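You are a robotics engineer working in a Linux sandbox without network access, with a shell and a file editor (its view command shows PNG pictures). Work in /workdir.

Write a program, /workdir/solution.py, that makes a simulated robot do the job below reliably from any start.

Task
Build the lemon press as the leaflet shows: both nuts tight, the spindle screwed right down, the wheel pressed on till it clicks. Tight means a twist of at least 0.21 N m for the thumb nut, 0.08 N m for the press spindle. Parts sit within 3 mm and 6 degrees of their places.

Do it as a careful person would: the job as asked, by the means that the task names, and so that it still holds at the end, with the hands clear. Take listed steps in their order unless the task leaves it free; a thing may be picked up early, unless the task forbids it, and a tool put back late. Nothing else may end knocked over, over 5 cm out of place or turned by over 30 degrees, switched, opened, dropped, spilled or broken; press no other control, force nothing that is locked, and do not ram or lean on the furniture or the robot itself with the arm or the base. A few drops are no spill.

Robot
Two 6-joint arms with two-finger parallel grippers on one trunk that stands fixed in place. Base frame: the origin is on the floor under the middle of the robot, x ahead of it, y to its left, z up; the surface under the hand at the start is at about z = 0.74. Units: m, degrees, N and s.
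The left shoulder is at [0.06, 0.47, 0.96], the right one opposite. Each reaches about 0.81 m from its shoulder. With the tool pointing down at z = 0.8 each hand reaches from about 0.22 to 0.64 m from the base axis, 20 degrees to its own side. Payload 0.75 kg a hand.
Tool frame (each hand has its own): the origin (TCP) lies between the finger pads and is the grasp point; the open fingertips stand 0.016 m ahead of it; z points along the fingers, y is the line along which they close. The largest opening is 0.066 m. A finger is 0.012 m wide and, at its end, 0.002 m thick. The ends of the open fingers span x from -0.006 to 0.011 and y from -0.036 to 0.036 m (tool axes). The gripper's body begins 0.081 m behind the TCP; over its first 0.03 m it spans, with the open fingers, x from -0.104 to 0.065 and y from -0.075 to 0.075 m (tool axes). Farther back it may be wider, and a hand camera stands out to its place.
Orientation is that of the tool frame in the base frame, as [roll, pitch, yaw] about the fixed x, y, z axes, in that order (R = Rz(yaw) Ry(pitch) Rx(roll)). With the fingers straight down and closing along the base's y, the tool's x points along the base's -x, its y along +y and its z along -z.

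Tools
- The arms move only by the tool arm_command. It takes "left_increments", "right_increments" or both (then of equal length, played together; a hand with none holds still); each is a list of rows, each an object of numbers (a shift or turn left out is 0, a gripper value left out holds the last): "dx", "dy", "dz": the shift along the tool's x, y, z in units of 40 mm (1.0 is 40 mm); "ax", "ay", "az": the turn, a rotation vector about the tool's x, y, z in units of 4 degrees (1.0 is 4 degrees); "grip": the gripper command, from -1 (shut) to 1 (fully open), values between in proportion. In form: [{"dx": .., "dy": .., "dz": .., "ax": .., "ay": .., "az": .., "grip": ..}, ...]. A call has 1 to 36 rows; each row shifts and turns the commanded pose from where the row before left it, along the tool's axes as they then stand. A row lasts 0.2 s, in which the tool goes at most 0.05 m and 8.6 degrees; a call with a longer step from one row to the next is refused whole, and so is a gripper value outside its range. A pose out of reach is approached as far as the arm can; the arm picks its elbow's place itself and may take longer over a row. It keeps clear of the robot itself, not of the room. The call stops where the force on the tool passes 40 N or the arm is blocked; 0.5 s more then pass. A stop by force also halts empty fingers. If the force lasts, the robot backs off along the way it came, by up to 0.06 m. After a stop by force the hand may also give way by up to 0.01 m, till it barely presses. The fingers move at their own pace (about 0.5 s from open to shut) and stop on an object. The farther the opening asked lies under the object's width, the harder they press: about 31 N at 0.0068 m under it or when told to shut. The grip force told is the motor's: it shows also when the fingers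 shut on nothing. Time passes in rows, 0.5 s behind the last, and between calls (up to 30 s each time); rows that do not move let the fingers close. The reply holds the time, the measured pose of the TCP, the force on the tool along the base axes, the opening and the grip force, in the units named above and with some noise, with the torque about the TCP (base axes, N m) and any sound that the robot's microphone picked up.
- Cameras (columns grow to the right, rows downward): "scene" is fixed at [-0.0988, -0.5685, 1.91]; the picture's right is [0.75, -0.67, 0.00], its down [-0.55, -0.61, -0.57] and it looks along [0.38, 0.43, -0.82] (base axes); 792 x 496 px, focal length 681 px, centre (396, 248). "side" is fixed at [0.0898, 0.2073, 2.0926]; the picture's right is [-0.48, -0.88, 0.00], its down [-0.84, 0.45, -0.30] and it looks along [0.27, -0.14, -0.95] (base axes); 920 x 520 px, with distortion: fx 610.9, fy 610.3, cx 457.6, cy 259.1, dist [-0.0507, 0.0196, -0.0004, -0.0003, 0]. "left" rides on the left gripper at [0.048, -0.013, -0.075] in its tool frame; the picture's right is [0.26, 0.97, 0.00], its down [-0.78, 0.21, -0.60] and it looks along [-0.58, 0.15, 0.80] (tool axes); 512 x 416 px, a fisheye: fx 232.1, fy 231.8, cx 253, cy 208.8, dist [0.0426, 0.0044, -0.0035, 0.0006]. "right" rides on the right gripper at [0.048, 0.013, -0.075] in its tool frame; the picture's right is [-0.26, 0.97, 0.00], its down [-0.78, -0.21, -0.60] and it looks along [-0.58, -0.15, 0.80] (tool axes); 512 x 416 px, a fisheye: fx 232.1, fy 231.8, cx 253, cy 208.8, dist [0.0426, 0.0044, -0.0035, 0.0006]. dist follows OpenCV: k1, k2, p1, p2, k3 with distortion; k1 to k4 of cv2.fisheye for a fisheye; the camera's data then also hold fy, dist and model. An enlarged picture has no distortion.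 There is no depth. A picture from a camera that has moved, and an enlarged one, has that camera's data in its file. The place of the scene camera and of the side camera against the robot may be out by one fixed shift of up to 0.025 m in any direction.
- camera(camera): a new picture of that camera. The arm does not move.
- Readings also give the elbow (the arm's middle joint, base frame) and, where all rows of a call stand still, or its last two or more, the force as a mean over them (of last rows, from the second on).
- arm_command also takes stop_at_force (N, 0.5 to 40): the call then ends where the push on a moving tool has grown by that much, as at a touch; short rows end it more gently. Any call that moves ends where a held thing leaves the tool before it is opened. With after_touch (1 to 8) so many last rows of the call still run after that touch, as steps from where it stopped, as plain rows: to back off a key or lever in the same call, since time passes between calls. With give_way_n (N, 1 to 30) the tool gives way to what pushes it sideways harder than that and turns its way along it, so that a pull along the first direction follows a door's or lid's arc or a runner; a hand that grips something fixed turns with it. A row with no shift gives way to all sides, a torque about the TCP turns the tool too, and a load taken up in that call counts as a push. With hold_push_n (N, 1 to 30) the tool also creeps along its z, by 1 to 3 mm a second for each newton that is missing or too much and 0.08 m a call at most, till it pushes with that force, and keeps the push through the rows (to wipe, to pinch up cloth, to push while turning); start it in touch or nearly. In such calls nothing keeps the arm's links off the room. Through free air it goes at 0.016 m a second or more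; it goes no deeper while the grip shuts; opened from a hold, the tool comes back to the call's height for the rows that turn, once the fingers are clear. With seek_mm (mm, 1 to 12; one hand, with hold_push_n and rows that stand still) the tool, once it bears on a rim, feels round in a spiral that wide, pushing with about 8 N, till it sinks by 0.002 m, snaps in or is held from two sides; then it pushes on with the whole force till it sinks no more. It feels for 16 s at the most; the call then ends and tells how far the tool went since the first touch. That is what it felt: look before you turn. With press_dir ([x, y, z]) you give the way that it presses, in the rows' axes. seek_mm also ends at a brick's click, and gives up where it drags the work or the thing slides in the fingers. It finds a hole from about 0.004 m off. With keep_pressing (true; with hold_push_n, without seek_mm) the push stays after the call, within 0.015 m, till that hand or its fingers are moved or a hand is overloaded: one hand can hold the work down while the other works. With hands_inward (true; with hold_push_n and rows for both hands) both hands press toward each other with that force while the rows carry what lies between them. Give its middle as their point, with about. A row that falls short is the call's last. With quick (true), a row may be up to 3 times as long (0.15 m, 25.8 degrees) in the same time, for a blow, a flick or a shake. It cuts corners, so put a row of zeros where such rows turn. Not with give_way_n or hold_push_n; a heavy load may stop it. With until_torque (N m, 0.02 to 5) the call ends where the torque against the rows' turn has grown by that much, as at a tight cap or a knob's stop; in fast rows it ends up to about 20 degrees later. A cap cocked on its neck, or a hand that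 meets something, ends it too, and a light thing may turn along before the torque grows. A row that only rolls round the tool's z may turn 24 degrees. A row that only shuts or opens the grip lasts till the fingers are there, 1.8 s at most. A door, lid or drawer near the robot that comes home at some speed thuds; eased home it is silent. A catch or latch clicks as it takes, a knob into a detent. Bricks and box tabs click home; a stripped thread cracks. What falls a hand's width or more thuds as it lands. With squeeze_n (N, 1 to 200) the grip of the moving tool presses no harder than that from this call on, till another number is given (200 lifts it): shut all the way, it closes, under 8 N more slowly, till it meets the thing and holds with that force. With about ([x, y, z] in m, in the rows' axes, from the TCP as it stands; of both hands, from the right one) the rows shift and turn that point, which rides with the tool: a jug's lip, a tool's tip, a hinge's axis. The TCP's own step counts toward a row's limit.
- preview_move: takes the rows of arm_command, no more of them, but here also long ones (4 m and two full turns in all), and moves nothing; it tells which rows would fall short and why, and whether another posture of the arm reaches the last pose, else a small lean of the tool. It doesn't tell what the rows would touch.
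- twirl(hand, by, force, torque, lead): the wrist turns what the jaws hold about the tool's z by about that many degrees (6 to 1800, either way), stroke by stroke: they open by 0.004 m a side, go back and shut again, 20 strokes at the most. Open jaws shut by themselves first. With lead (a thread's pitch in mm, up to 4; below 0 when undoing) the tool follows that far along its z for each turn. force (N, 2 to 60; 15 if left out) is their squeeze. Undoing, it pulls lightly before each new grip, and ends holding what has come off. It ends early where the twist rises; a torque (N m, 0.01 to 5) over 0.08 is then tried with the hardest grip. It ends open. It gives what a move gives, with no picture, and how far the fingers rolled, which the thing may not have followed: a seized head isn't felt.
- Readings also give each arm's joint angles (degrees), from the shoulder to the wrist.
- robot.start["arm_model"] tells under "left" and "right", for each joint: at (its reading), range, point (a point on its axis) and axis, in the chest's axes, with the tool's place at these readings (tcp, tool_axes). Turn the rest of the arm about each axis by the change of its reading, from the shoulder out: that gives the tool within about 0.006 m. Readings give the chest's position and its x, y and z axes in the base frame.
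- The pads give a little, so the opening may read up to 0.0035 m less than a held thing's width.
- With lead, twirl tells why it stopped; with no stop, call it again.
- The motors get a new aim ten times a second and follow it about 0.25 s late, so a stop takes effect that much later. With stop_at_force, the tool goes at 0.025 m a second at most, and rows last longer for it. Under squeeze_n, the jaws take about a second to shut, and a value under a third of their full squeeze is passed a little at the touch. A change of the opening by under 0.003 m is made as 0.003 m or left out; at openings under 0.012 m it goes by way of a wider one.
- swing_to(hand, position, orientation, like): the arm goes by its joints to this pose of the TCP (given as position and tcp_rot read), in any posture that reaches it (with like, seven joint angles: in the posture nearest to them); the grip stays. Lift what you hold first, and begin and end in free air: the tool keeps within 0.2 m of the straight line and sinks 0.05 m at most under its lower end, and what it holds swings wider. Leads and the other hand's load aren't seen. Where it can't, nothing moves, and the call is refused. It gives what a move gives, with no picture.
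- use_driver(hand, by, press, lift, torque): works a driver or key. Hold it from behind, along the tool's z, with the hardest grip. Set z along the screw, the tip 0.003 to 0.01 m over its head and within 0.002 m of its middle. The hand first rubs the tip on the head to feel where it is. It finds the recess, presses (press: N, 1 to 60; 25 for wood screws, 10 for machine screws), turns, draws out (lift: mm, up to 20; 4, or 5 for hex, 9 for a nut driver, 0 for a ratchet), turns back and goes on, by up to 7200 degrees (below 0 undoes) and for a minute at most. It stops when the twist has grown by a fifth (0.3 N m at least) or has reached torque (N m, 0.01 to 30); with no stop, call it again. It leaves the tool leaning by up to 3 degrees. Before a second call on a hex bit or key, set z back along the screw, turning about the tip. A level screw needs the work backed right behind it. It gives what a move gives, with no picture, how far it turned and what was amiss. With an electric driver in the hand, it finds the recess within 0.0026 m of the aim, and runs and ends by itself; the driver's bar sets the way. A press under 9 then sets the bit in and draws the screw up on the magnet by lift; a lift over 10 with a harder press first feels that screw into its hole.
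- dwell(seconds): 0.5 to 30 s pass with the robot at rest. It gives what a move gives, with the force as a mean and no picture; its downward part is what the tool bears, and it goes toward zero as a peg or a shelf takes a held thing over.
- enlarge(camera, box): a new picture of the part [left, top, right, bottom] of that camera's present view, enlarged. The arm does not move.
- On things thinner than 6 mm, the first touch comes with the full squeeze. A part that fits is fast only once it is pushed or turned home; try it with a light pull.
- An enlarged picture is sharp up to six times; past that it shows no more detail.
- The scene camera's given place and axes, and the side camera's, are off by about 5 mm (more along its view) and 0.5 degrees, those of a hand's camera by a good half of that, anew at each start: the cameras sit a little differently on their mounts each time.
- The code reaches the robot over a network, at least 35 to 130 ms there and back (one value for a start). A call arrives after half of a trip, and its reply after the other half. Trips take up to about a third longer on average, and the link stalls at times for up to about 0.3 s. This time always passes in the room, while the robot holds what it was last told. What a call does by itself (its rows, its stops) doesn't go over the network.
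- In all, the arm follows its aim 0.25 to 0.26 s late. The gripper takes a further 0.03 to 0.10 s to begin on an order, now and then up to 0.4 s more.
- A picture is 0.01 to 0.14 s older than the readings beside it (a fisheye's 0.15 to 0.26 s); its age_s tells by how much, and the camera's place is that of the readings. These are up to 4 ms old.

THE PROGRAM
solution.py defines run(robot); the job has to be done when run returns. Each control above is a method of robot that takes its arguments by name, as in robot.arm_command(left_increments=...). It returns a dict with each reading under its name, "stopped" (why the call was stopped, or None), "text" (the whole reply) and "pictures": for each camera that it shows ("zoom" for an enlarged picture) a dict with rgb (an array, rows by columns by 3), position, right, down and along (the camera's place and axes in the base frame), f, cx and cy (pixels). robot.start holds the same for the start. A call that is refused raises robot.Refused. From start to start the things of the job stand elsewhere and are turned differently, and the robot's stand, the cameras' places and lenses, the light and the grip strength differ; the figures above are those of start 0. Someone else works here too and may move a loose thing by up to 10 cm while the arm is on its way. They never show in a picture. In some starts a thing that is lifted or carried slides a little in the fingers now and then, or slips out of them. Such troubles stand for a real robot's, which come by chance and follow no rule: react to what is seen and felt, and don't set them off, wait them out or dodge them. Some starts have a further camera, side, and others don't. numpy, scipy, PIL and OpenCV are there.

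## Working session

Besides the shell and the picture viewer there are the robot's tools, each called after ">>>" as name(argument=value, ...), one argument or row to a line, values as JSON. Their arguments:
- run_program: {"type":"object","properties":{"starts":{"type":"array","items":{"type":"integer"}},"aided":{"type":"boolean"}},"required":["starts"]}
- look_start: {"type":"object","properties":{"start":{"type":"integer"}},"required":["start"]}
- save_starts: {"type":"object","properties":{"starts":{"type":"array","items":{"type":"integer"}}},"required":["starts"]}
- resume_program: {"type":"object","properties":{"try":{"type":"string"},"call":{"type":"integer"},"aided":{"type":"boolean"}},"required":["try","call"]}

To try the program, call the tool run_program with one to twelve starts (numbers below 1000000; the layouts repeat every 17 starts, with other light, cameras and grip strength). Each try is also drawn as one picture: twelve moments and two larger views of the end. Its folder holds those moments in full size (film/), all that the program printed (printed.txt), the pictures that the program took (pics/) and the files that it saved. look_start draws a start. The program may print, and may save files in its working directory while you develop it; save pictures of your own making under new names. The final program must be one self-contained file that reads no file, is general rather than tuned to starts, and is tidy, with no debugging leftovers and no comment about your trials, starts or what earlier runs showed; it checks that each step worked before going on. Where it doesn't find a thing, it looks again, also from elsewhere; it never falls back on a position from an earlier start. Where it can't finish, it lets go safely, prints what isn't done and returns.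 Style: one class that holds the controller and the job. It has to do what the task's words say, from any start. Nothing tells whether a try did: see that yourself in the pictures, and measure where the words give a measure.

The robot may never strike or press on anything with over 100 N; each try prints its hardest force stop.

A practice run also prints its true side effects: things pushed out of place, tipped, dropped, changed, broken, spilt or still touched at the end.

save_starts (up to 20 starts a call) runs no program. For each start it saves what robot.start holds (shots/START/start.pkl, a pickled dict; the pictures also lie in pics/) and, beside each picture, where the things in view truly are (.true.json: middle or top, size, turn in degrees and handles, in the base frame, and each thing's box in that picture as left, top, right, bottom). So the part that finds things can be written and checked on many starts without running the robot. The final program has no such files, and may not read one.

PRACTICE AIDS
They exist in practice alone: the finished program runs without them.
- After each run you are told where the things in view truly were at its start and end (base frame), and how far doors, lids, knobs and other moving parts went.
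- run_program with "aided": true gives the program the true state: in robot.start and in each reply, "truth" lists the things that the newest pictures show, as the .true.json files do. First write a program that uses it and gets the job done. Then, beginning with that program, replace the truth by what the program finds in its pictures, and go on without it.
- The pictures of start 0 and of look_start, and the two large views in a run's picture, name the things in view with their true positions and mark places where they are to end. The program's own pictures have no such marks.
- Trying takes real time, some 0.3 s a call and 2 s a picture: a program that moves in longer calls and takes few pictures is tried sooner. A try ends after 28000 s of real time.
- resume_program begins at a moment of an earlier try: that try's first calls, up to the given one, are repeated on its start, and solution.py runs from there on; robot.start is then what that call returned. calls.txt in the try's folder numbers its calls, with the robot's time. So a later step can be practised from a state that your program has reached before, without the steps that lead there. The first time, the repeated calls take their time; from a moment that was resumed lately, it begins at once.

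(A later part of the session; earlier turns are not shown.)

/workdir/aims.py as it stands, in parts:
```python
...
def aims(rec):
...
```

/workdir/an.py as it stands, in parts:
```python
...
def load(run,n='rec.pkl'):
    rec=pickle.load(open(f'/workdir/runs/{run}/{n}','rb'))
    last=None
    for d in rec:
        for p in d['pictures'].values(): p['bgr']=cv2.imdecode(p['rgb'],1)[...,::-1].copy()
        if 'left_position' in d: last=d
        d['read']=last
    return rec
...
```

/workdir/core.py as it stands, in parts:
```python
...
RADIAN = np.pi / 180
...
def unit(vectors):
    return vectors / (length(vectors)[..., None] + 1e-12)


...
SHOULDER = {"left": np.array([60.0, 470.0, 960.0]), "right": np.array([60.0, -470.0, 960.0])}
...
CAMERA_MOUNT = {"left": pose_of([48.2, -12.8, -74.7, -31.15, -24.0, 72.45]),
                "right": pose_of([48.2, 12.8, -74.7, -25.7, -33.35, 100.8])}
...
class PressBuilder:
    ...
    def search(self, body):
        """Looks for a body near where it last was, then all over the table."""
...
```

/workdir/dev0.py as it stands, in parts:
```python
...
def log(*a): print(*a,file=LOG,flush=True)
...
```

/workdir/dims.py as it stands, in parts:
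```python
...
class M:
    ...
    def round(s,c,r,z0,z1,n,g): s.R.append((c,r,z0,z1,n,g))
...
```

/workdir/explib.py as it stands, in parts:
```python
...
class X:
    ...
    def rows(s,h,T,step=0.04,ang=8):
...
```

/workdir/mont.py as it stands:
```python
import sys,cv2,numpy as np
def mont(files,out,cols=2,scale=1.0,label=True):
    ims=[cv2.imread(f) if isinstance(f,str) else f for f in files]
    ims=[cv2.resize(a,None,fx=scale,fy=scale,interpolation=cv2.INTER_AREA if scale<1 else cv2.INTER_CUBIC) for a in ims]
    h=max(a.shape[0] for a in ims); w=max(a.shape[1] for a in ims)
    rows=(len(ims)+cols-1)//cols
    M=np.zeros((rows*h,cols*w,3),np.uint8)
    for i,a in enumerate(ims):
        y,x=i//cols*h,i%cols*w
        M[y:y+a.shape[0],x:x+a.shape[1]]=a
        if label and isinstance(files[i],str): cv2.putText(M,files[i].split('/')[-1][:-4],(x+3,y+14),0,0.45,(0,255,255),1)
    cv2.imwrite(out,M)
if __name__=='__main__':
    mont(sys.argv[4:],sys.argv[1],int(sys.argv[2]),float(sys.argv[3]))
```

View /workdir/v/a.png

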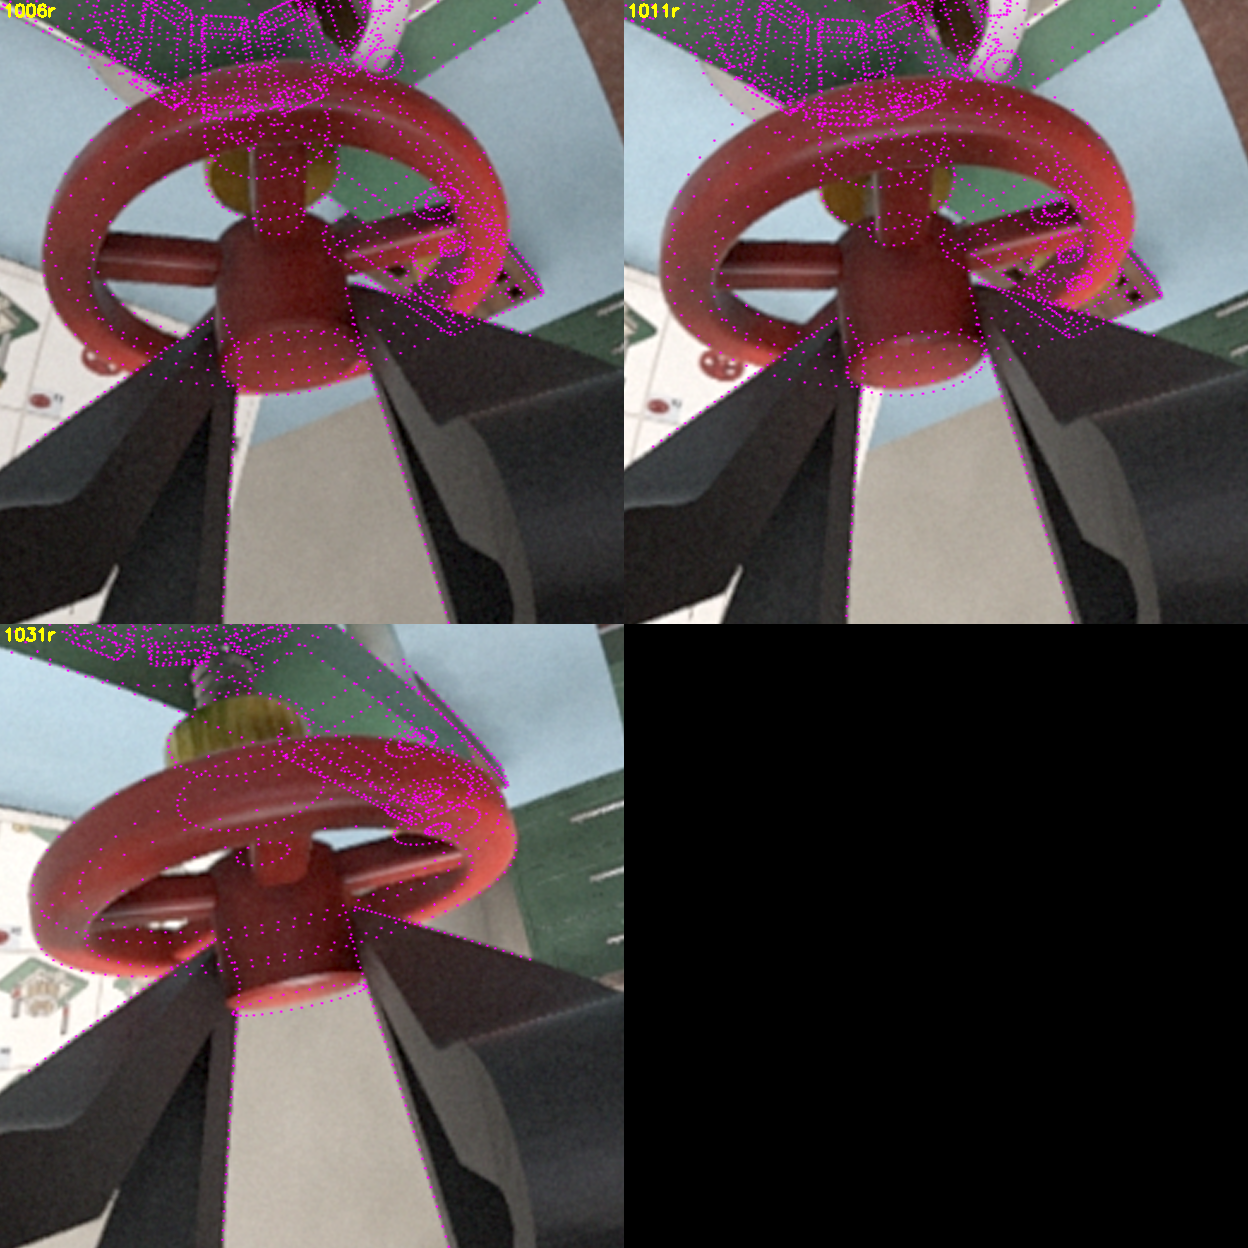

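```bash
cd /workdir && for s in 17 18 19 20 22 23 26 31; do echo "== $s $(sed -n '/===== fit_wheel/,$p' runs/019_start$s/log.txt | grep 'plan wheel' | tail -1 | cut -c1-60)"; sed -n '/===== fit_wheel/,$p' runs/019_start$s/log.txt | grep -A190 "press_on" | grep "settle\|lower\|TROUBLE" | cut -c1-70 | paste -sd' ' | sed 's/ -> None//g; s/  */ /g'; sed -n '/===== fit_wheel/,$p' runs/019_start$s/log.txt | grep "push" | tail -2 | head -1 | cut -c1-250; done; for s in 17 18 19 20 22 23 26 28 31; do echo "== $s"; grep "=====\|confirm base" runs/019_start$s/log.txt | awk '/=====/{step=$2} /confirm base/{ if ($0 ~ /False/) print step, $0; else {s=$0; sub(/.*True \[/,"",s); sub(/\].*/,"",s); split(s,a," "); if (a[1]^2+a[2]^2>6 || a[6]^2>1) print step, $0}}' | cut -c1-110 | head -8; done
```

```text
== 17 [926] plan wheel -> <right cost 0.47 tilt 15/14 carry>  
 [932] settle R miss [ 0.1 0.6 -2.5] n2 [934] lower R -> -2.78 miss [-0. -1. -2.8] n2 [936] lower R -> 0.21 miss [ 0.1 -0.8 0.2] n1 
 [939] push R ->  F [3.0, 5.3, 22.9] T [-0.06, 0.15, -0.01] lead [0.05 1.92 1.04 0.24 0.63 0.05] tcp [ 368.8   30.6  930.7 -133.9   14.2 -179.5] load [   1.2   -0.6  154.9 -165.1   -0.3    0.2] heard: snap 
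== 18 [932] plan wheel -> <right cost 0.25 tilt 14/14 carry>  
 [941] settle R miss [ 0.1 -0.1 3.3] n4 [943] lower R -> 5.18 miss [-0.7 1.5 5.2] n2 [949] settle R miss [-0.2 1.3 0.3] n4 [951] lower R -> 4.22 miss [-0.1 0.3 4.2] n2 [955] settle R miss [0.2 0.5 0.5] n2 [957] lower R -> 8.96 miss [2. 0.3 9. ] n2 [965] settle R miss [ 0.4 -0.5 -2.6] n4 [967] lower R -> -2.36 miss [ 0.3 -1. -2.4] n2 [969] lower R -> -0.04 miss [ 0.1 -0.5 -0. ] n1 
 [972] push R ->  F [3.3, 6.2, 20.0] T [0.01, 0.01, 0.02] lead [-0.11  1.9   0.82 -1.04  0.84  0.09] tcp [ 339.3   16.   924.   -76.2   22.1 -179.6] load [  1.4   0.1 155.3 120.   -0.1   0. ] heard: snap 
== 19 [900] plan wheel -> <right cost 0.53 tilt 15/14 carry>  
 [904] settle R miss [-0.2 0.3 -1. ] n0 [906] lower R -> 2.13 miss [1. 0.1 2.1] n2 [909] lower R -> 5.22 miss [-0.4 -1.8 5.2] n2 
 [912] push R ->  F [5.0, 7.7, 24.5] T [-0.05, 0.06, 0.05] lead [ 0.    2.05  1.02 -0.06  0.74 -0.12] tcp [ 333.7   55.9  922.9 -119.2   17.9 -179.5] load [   4.4   -1.6  154.6 -180.     0.3    0. ] heard: snap 
== 20 [864] plan wheel -> <right cost 0.70 tilt 0/1 carry>  
 [870] settle R miss [ 0.6 0.3 -0.1] n2 [872] lower R -> -1.22 miss [-0.4 0.2 -1.2] n2 [874] lower R -> 1.24 miss [-0.5 0.5 1.2] n1 
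 [877] push R ->  F [0.8, 1.7, 19.7] T [-0.02, 0.05, 0.0] lead [-0.05  1.84  0.92 -0.09  0.19 -0.08] tcp [330.   10.1 923.  164.4  -1.1 179.3] load [ -0.5  -1.3 154.8 120.2  -0.2   0.3] heard: snap 
== 22 [943] plan wheel -> <right cost 0.33 tilt 14/14 carry>  
 [951] settle R miss [-0.1 0.6 0.1] n4 [952] lower R -> 0.35 miss [-0.3 0.4 0.3] n1 [954] lower R -> 0.16 miss [-0.2 -0.2 0.2] n1 
 [958] push R ->  F [5.8, 9.8, 24.5] T [-0.03, 0.02, -0.03] lead [ 0.    2.22  1.47  0.35  0.72 -0.25] tcp [ 337.6   31.1  924.9 -149.2   15.5 -179.8] load [  1.   -0.5 155.4 164.9  -0.3   0.1] heard: snap 
== 23 [996] plan wheel -> <right cost 0.43 tilt 0/1 carry>  
 [1004] settle R miss [-0.5 -0.2 -0.7] n3 [1006] lower R -> 6.07 miss [-0.1 -0. 6.1] n2 [1012] settle R miss [-0.9 0.2 -2.7] n4 [1014] lower R -> 3.18 miss [ 0.3 -0.7 3.2] n2 [1017] lower R -> 0.31 miss [ 0.5 -0.5 0.3] n2 
 [1020] push R ->  F [3.7, 6.6, 25.4] T [-0.19, -0.07, 0.06] lead [ 0.04  2.17  0.03  0.24  0.75 -0.07] tcp [345.5 -13.7 924.7 -60.8  -0.6 179.7] load [  1.2   0.1 155.7 165.   -0.1   0.2] heard: snap 
== 26 [904] plan wheel -> <right cost 0.26 tilt 15/15 carry>  
 [913] settle R miss [ 0.8 -0.4 -2.5] n4 [915] lower R -> 6.02 miss [ 0.3 -0.1 6. ] n2 [921] settle R miss [-0.2 1. -0.7] n4 [922] lower R -> -0.07 miss [ 0.2 -0.3 -0.1] n1 [925] lower R -> 1.54 miss [ 0.2 -0.9 1.5] n2 
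 [928] push R ->  F [-1.2, -0.1, 16.2] T [0.35, -0.13, -0.15] lead [-0.05  1.93  1.1  -0.47  0.45 -0.07] tcp [332.8  33.2 926.5 -90.5  14.5 179.9] load [  2.3  -0.2 155.8 134.9   0.1   0. ] heard: snap 
== 31 [965] plan wheel -> <right cost 0.37 tilt 15/16 carry>  
 [973] settle R miss [1.8 0.7 3.1] n4 [974] lower R -> -1.95 miss [-0.8 -1. -1.9] n1 [976] lower R -> 1.15 miss [-0.8 0. 1.2] n1 
 [979] push R ->  F [3.6, 6.7, 25.0] T [-0.11, 0.04, -0.02] lead [0.07 1.9  1.14 0.66 0.59 0.03] tcp [ 332.7   36.8  923.4 -149.6   15.5 -179.7] load [  0.4  -0.4 155.6 164.9  -0.2   0.2] heard: snap 
== 17
fit_pan   [147] confirm base -> False [0. 0. 0. 0. 0. 0.] [0.69, [0.0, 0.0, 0.0], 0.69, [0.0, 0.0, 0.0]] 
fit_pan   [155] confirm base -> False [0. 0. 0. 0. 0. 0.] [0.88, [0.0, 0.0, 0.0], 0.85, [0.0, 0.0, 0.0]] 
fit_pan   [167] confirm base -> False [0. 0. 0. 0. 0. 0.] [0.78, [0.0, 0.0, 0.0]] 
fit_beam [564] confirm base -> False [0. 0. 0. 0. 0. 0.] [0.96, [0.0, 0.0, 0.0], 0.96, [0.0, 0.0, 0.0]] 
fit_nuts  [609] confirm base -> True [-0.3  4.8  0.5  0.  -0.1  3.3] [0.0, 0.96, [0.55, 0.82, 0.4]] 
fit_nuts  [628] confirm base -> True [ 0.3 -1.4  0.7  0.1 -0.1 -1.3] [0.74, [0.52, 0.81, 0.38], 0.88, [0.54, 0
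fit_nuts  [637] confirm base -> True [ 0.4 -1.9  0.2  0.  -0.  -1.6] [0.72, [0.51, 0.79, 0.33], 0.9, [0.53, 0.
fit_nuts  [645] confirm base -> True [-0.1  4.8  0.6  0.1 -0.1  3.1] [0.46, 0.88, [0.5, 0.81, 0.37]] 
== 18
fit_pan [144] confirm base -> False [0. 0. 0. 0. 0. 0.] [0.0, 0.0] 
fit_pan   [146] confirm base -> False [0. 0. 0. 0. 0. 0.] [0.0, 0.0] 
fit_beam   [544] confirm base -> False [0. 0. 0. 0. 0. 0.] [0.86, [0.0, 0.0, 0.0], 0.88, [0.0, 0.0, 0.0]] 
fit_beam   [560] confirm base -> False [0. 0. 0. 0. 0. 0.] [0.85, [0.0, 0.0, 0.0], 0.89, [0.0, 0.0, 0.0]] 
fit_nuts  [603] confirm base -> True [ 0.3  2.3  0.8  0.1 -0.1  1.4] [0.69, [0.55, 0.83, 0.55], 1.0, [0.55, 0.
fit_nuts  [631] confirm base -> True [ 0.  -2.3  0.8  0.  -0.1 -1.7] [0.66, [0.55, 0.74, 0.49], 0.96, [0.56, 0
fit_nuts  [715] confirm base -> True [ 0.8 -2.7 -0.  -0.  -0.   1.7] [0.49, 0.83, [0.94, 0.64, 0.31]] 
fit_spindle [840] confirm base -> True [ 0.1  3.   0.7  0.1 -0.  -2.6] [0.42, 0.81, [0.79, 0.71, 0.55]] 
== 19
fit_pan   [117] confirm base -> False [0. 0. 0. 0. 0. 0.] [1.0, [0.0, 0.0, 0.0], 1.0, [0.0, 0.0, 0.0]] 
fit_tubes   [468] confirm base -> False [0. 0. 0. 0. 0. 0.] [1.0, [0.0, 0.0, 0.0], 1.0, [0.0, 0.0, 0.0]] 
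fit_nuts  [571] confirm base -> True [-0.1  4.6  1.   0.1 -0.1  2.6] [0.44, 0.92, [0.54, 0.8, 0.57]] 
fit_nuts  [589] confirm base -> True [ 0.1 -3.2  0.9  0.1 -0.1 -2.5] [0.45, 0.85, [0.52, 0.83, 0.55]] 
fit_nuts  [599] confirm base -> True [ 0.7  5.2  1.2  0.1 -0.1  3.3] [0.4, 0.98, [0.5, 0.81, 0.56]] 
fit_nuts  [635] confirm base -> True [ 0.6 -3.4  0.2 -0.   0.  -2.3] [0.55, 0.91, [0.5, 0.82, 0.49]] 
fit_nuts  [680] confirm base -> True [ 1.2 -3.8  0.1 -0.  -0.   2.9] [0.44, 0.84, [0.88, 0.67, 0.3]] 
fit_spindle [784] confirm base -> True [-0.5  4.5  0.6  0.   0.1 -3.2] [0.0, 0.91, [0.82, 0.66, 0.55]] 
== 20
fit_pan   [116] confirm base -> False [0. 0. 0. 0. 0. 0.] [0.88, [0.0, 0.0, 0.0], 1.0, [0.0, 0.0, 0.0]] 
fit_nuts  [558] confirm base -> True [-0.3  3.8  1.1  0.1 -0.1  2.2] [0.56, [0.51, 0.81, 0.54], 0.92, [0.51, 0
fit_nuts  [585] confirm base -> True [ 0.2 -2.7  1.   0.1 -0.1 -1.9] [0.6, [0.49, 0.76, 0.45], 0.92, [0.49, 0.
fit_nuts  [593] confirm base -> True [-0.   3.9  1.   0.1 -0.1  2.2] [0.58, [0.47, 0.87, 0.5], 1.0, [0.47, 0.8
fit_nuts  [612] confirm base -> True [ 0.4 -3.1  0.7  0.  -0.1 -2. ] [0.68, [0.48, 0.82, 0.45], 0.96, [0.49, 0
fit_nuts  [619] confirm base -> True [0.4 3.5 0.3 0.  0.  1.8] [0.64, [0.49, 0.87, 0.52], 0.97, [0.47, 0.87, 0
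fit_nuts [643] confirm base -> True [ 0.3 -4.   0.4 -0.1 -0.  -2.4] [0.43, 0.72, [0.7, 0.66, 0.65]] 
fit_nuts  [661] confirm base -> True [ 0.9 -3.4 -0.2 -0.  -0.   2.3] [0.45, 0.81, [0.9, 0.71, 0.29]] 
== 22
fit_pan   [127] confirm base -> False [0. 0. 0. 0. 0. 0.] [0.95, [0.0, 0.0, 0.0], 0.89, [0.0, 0.0, 0.0]] 
fit_pan   [133] confirm base -> False [0. 0. 0. 0. 0. 0.] [0.95, [0.0, 0.0, 0.0], 1.0, [0.0, 0.0, 0.0]] 
fit_pan   [142] confirm base -> False [0. 0. 0. 0. 0. 0.] [0.78, [0.0, 0.0, 0.0], 0.94, [0.0, 0.0, 0.0]] 
fit_staves   [177] confirm base -> False [0. 0. 0. 0. 0. 0.] [1.0, [0.0, 0.0, 0.0], 0.93, [0.0, 0.0, 0.0]] 
fit_beam [551] confirm base -> False [0. 0. 0. 0. 0. 0.] [0.91, [0.0, 0.0, 0.0], 0.89, [0.0, 0.0, 0.0]] 
fit_beam   [554] confirm base -> False [0. 0. 0. 0. 0. 0.] [0.96, [0.0, 0.0, 0.0], 0.96, [0.0, 0.0, 0.0]] 
== 23
fit_pan   [86] confirm base -> True [-2.1  1.6  1.1  0.1 -0.   0.2] [0.79, [0.81, 0.82, 0.64]] 
fit_pan   [143] confirm base -> False [0. 0. 0. 0. 0. 0.] [0.0, 0.0] 
fit_nuts  [662] confirm base -> True [ 0.9  4.5  1.5  0.1 -0.2  2.2] [0.53, 1.0, [0.51, 0.79, 0.26]] 
fit_nuts  [672] confirm base -> True [ 0.2 -2.4  0.7  0.1 -0.1 -1.8] [0.55, 0.94, [0.52, 0.85, 0.25]] 
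fit_nuts  [681] confirm base -> True [ 1.1  4.7  1.1  0.1 -0.1  2.7] [0.52, 1.0, [0.48, 0.83, 0.28]] 
fit_nuts  [707] confirm base -> True [ 0.1 -4.   0.7  0.  -0.1 -2.5] [0.44, 0.91, [0.5, 0.85, 0.21]] 
fit_nuts  [717] confirm base -> True [ 0.7  4.5  0.5  0.  -0.   2.8] [0.4, 1.0, [0.49, 0.85, 0.23]] 
fit_nuts [745] confirm base -> True [-0.3 -5.3  0.2 -0.  -0.  -3.5] [0.0, 0.74, [0.75, 0.78, 0.47]] 
== 26
fit_pan   [122] confirm base -> False [0. 0. 0. 0. 0. 0.] [0.0, 0.0] 
fit_beam [507] confirm base -> False [0. 0. 0. 0. 0. 0.] [0.81, [0.0, 0.0, 0.0], 0.81, [0.0, 0.0, 0.0]] 
fit_beam   [510] confirm base -> False [0. 0. 0. 0. 0. 0.] [0.95, [0.0, 0.0, 0.0], 0.95, [0.0, 0.0, 0.0]] 
fit_nuts  [550] confirm base -> True [-1.   6.6  1.1  0.1 -0.1  3.9] [0.0, 0.98, [0.46, 0.83, 0.55]] 
fit_nuts  [581] confirm base -> True [ 0.4 -4.9  0.8  0.  -0.1 -2.8] [0.44, 0.98, [0.53, 0.85, 0.57]] 
fit_nuts  [588] confirm base -> True [ 0.1  4.7  1.1  0.1 -0.1  3.1] [0.44, 0.98, [0.52, 0.84, 0.55]] 
fit_nuts [637] confirm base -> False [0. 0. 0. 0. 0. 0.] [0.44, 0.49] 
fit_nuts   [645] confirm base -> True [ 0.2 -7.3  0.8  0.1 -0.1 -4.5] [0.0, 0.79, [0.84, 0.83, 0.36]] 
== 28
fit_beam [531] confirm base -> False [0. 0. 0. 0. 0. 0.] [0.79, [0.0, 0.0, 0.0], 0.85, [0.0, 0.0, 0.0]] 
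fit_beam   [534] confirm base -> False [0. 0. 0. 0. 0. 0.] [0.86, [0.0, 0.0, 0.0], 0.86, [0.0, 0.0, 0.0]] 
fit_nuts  [577] confirm base -> True [-0.2 10.3  0.3  0.1 -0.1  5.3] [0.0, 0.82, [0.47, 0.87, 0.47]] 
fit_nuts  [585] confirm base -> False [0. 0. 0. 0. 0. 0.] [0.5, 0.44] 
fit_nuts  [590] confirm base -> True [ 0.3 -6.   0.8  0.  -0.1 -4.1] [0.0, 0.84, [0.52, 0.86, 0.5]] 
fit_nuts  [612] confirm base -> True [1.3 3.2 0.1 0.  0.  1.2] [0.68, [0.52, 0.83, 0.32], 0.94, [0.52, 0.86, 0
fit_nuts [661] confirm base -> True [-0.8 -4.9  0.1 -0.  -0.1 -3.2] [0.43, 0.71, [0.75, 0.74, 0.59]] 
fit_nuts  [676] confirm base -> True [ 1.2 -5.6 -0.6 -0.1 -0.1  3.9] [0.55, 0.87, [0.91, 0.66, 0.3]] 
== 31
fit_pan   [142] confirm base -> False [0. 0. 0. 0. 0. 0.] [0.0, 0.0] 
fit_beam [546] confirm base -> False [0. 0. 0. 0. 0. 0.] [0.82, [0.0, 0.0, 0.0], 0.85, [0.0, 0.0, 0.0]] 
fit_nuts  [600] confirm base -> True [-0.3  3.1  0.8  0.1 -0.1  1.6] [0.63, [0.51, 0.8, 0.58], 0.92, [0.49, 0.
fit_nuts [691] confirm base -> True [-0.1 -2.8 -0.7 -0.3 -0.1 -0.6] [0.72, [0.72, 0.68, 0.6], 0.78] 
fit_nuts  [707] confirm base -> True [ 0.  -5.6  0.7  0.   0.1  4. ] [0.41, 0.84, [0.92, 0.66, 0.32]] 
fit_nuts  [714] confirm base -> True [ 1.   5.9  0.1  0.  -0.  -3.5] [0.48, 0.82, [0.9, 0.67, 0.3]] 
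fit_nuts  [721] confirm base -> True [ 0.1 -2.9  0.2  0.   0.   2.1] [0.48, 0.79, [0.91, 0.68, 0.31]] 
fit_nuts  [731] confirm base -> True [ 0.7  3.8  0.3  0.   0.  -2. ] [0.52, 0.66, [0.88, 0.63, 0.3]] 
```

```bash
cd /workdir && export OMP_NUM_THREADS=1; cat > t41.py <<'EOF'
from aims import *
import re,glob
R=[];J=[]
for d in sorted(glob.glob('runs/019_*')):
    rec=pickle.load(open(d+'/rec.pkl','rb')); A=aims(rec); prev=None; step=None
    for l in open(d+'/log.txt'):
        if l.startswith('====='): step=l.split()[1]
        m=re.search(r'\[(\d+)\] (settle|lower) (L|R) -> \S+ miss \[(.*?)\] n(\d+)',l)
        if m:
            v=np.array(m[4].split(),float); s={'L':'left','R':'right'}[m[3]]
            if m[2]=='lower' and prev and prev[0]=='settle' and m[5]=='1' and step not in('fit_pan',):
                k=int(m[1]); j=k-1
                while s not in A[j]: j-=1
                c,q=A[j][s][:2]; out=unit((A[k][s][6][:3,3]-SHOULDER[s])[:2]); R.append([(c-q)[1],(c-q)[2],v[:2]@out,np.cross(np.r_[out,0],np.r_[v[:2],0])[2],v[2],prev[1][2],prev[2]])
            prev=(m[2],v,int(m[5]))
        m=re.search(r'\[(\d+)\] confirm base -> True \[(.*?)\]',l)
        if m and step=='fit_nuts' and d[-2:] in('19','26'):
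            k=int(m[1]); a=rec[k-1]['args']; rows=a.get('left_increments',a.get('right_increments',[{}]))
            if set(rows[0])=={'az'}:
                p=list(rec[k]['pictures'].values())[0]; J.append((k,float(m[2].split()[5]),p.get('age_s'),round(rec[k]['time_s']-rec[k-1]['time_s'],2)))
R=np.array(R)
for name,sel in (('shoulder down',R[:,0]>-1.2),('shoulder up',R[:,0]<=-1.2),('sh down elbow +',(R[:,0]>-1.2)&(R[:,1]>-.35)),('sh down elbow -',(R[:,0]>-1.2)&(R[:,1]<=-.35))):
    print(name,sel.sum(),'radial,tang,z mean',R[sel,2:5].mean(0),'sd',R[sel,2:5].std(0))
print(J)
EOF
python3 t41.py
```

```text
Traceback (most recent call last):
  File "/workdir/t41.py", line 20, in <module>
    p=list(rec[k]['pictures'].values())[0]; J.append((k,float(m[2].split()[5]),p.get('age_s'),round(rec[k]['time_s']-rec[k-1]['time_s'],2)))
                                                                                                    ~~~~~~^^^^^^^^^^
KeyError: 'time_s'
```

```bash
cd /workdir && export OMP_NUM_THREADS=1; sed -i "s/,round(rec\[k\]\['time_s'\]-rec\[k-1\]\['time_s'\],2)//" t41.py; python3 t41.py
```

```text
shoulder down 105 radial,tang,z mean [-0.21 -0.07 -0.31] sd [0.61 0.46 1.24]
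shoulder up 64 radial,tang,z mean [-0.24  0.01 -1.08] sd [0.71 0.58 1.62]
sh down elbow + 69 radial,tang,z mean [-0.04 -0.06 -0.04] sd [0.54 0.46 1.22]
sh down elbow - 36 radial,tang,z mean [-0.54 -0.1  -0.84] sd [0.6  0.47 1.09]
[(571, 2.6, 0.22), (579, 0.5, 0.228), (589, -2.5, 0.211), (599, 3.3, 0.241), (609, -0.3, 0.218), (618, -0.2, 0.214), (624, -0.2, 0.215), (635, -2.3, 0.212), (680, 2.9, 0.213), (687, -0.1, 0.209), (694, 0.6, 0.219), (701, -0.2, 0.205), (711, -0.0, 0.212), (721, 0.0, 0.211), (730, -0.1, 0.209), (740, 0.5, 0.224), (550, 3.9, 0.234), (559, 0.4, 0.241), (566, 0.4, 0.251), (572, -0.5, 0.227), (581, -2.8, 0.235), (588, 3.1, 0.253), (596, 0.5, 0.257), (607, -0.2, 0.243), (666, 4.9, 0.255), (676, -0.5, 0.237), (685, -4.1, 0.256), (693, 3.9, 0.239), (701, 0.4, 0.245), (709, -3.8, 0.235), (718, 2.6, 0.225), (729, 2.3, 0.251)]
```

```bash
cd /workdir && export OMP_NUM_THREADS=1; cat > t42.py <<'EOF'
from aims import *
import re
rec=pickle.load(open('runs/019_start26/rec.pkl','rb')); A=aims(rec)
for k in (550,559,566,572,581,588,596,607,666,676,685,693,701,709):
    s=rec[k]['args']['camera']; p=rec[k]['pictures'][s]; T=A[k-1][s][6]; C=np.c_[p['right'],p['down'],p['along']]
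    M=T[:3,:3].T@C; d=Rotation.from_matrix(M@CAMERA_MOUNT[s][:3,:3].T).as_rotvec()/RADIAN
    rows=rec[k-1]['args'][s+'_increments']
    print(k,'cam vs reading',d,'next dq',(A[k+1][s][1]-A[k-1][s][1])[5].round(2),len(rows),round(rows[0]['az']*4,1),'dt',round(rec[k-1]['time_s']-rec[k-2]['time_s'],2), rec[k-2]['call'],list(rec[k-2]['args'].get(s+'_increments',[{}])[0])[:7])
EOF
python3 t42.py; python3 show.py 019_start26 550 559 581 588 -n 4 -s 0.8
```

```text
550 cam vs reading [-0.08  0.02 -0.32] next dq 1.66 13 -22.1 dt 3.2 arm_command ['dx', 'dy', 'dz', 'ax', 'ay', 'az']
559 cam vs reading [-0.01 -0.05 -0.29] next dq 0.51 13 -22.4 dt 3.1 arm_command ['dx', 'dy', 'dz', 'ax', 'ay', 'az', 'grip']
566 cam vs reading [-0.03 -0.02 -0.29] next dq 0.97 13 -22.3 dt 3.2 arm_command ['dx', 'dy', 'dz', 'ax', 'ay', 'az', 'grip']
572 cam vs reading [-0.03 -0.01 -0.3 ] next dq 1.54 13 -22.3 dt 3.1 arm_command ['dx', 'dy', 'dz', 'ax', 'ay', 'az', 'grip']
581 cam vs reading [-0.01 -0.02 -0.18] next dq 0.26 13 -22.3 dt 3.3 arm_command ['dx', 'dy', 'dz', 'ax', 'ay', 'az', 'grip']
588 cam vs reading [-0.08 -0.05 -0.38] next dq 1.25 13 -22.3 dt 3.2 arm_command ['dx', 'dy', 'dz', 'ax', 'ay', 'az']
596 cam vs reading [-0.07  0.03 -0.39] next dq 0.52 13 -22.3 dt 3.2 arm_command ['dx', 'dy', 'dz', 'ax', 'ay', 'az']
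607 cam vs reading [ 0.03 -0.   -0.36] next dq 0.4 7 -21.2 dt 2.0 arm_command ['dx', 'dy', 'dz', 'ax', 'ay', 'az']
666 cam vs reading [ 0.09  0.06 -0.28] next dq -0.53 13 -22.4 dt 3.1 arm_command ['dx', 'dy', 'dz', 'ax', 'ay', 'az']
676 cam vs reading [ 0.11  0.02 -0.23] next dq -0.94 13 -22.4 dt 3.1 arm_command ['dx', 'dy', 'dz', 'ax', 'ay', 'az']
685 cam vs reading [ 0.02  0.04 -0.5 ] next dq -0.47 13 -22.3 dt 3.2 arm_command ['dx', 'dy', 'dz', 'ax', 'ay', 'az', 'grip']
693 cam vs reading [ 0.13  0.07 -0.2 ] next dq -0.91 13 -22.3 dt 3.2 arm_command ['dx', 'dy', 'dz', 'ax', 'ay', 'az']
701 cam vs reading [ 0.03  0.05 -0.36] next dq -1.43 13 -22.3 dt 3.2 arm_command ['dx', 'dy', 'dz', 'ax', 'ay', 'az', 'grip']
709 cam vs reading [ 0.09 -0.   -0.13] next dq -0.12 13 -22.4 dt 3.4 arm_command ['dx', 'dy', 'dz', 'ax', 'ay', 'az']
```

View /workdir/v/a.png

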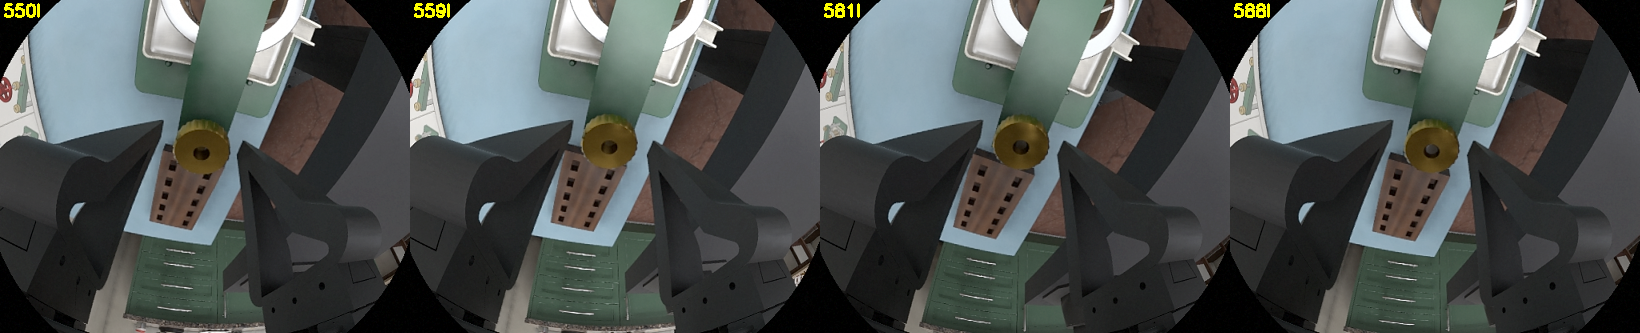

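```bash
cd /workdir; wc -l src/*.py; cat cfg.py
```

```text
   148 src/10_geometry.py
   302 src/20_shapes.py
    46 src/25_grasps.py
   161 src/30_belief.py
   192 src/40_vision.py
   197 src/45_find.py
   145 src/50_motion.py
   197 src/55_plan.py
   290 src/60_handling.py
    89 src/65_screw.py
   282 src/70_job.py
  2049 total
RESUME=None
STEPS='survey fit_pan fit_staves fit_hoop fit_ram fit_tubes fit_beam fit_nuts fit_spindle fit_wheel stand_down'.split()
```

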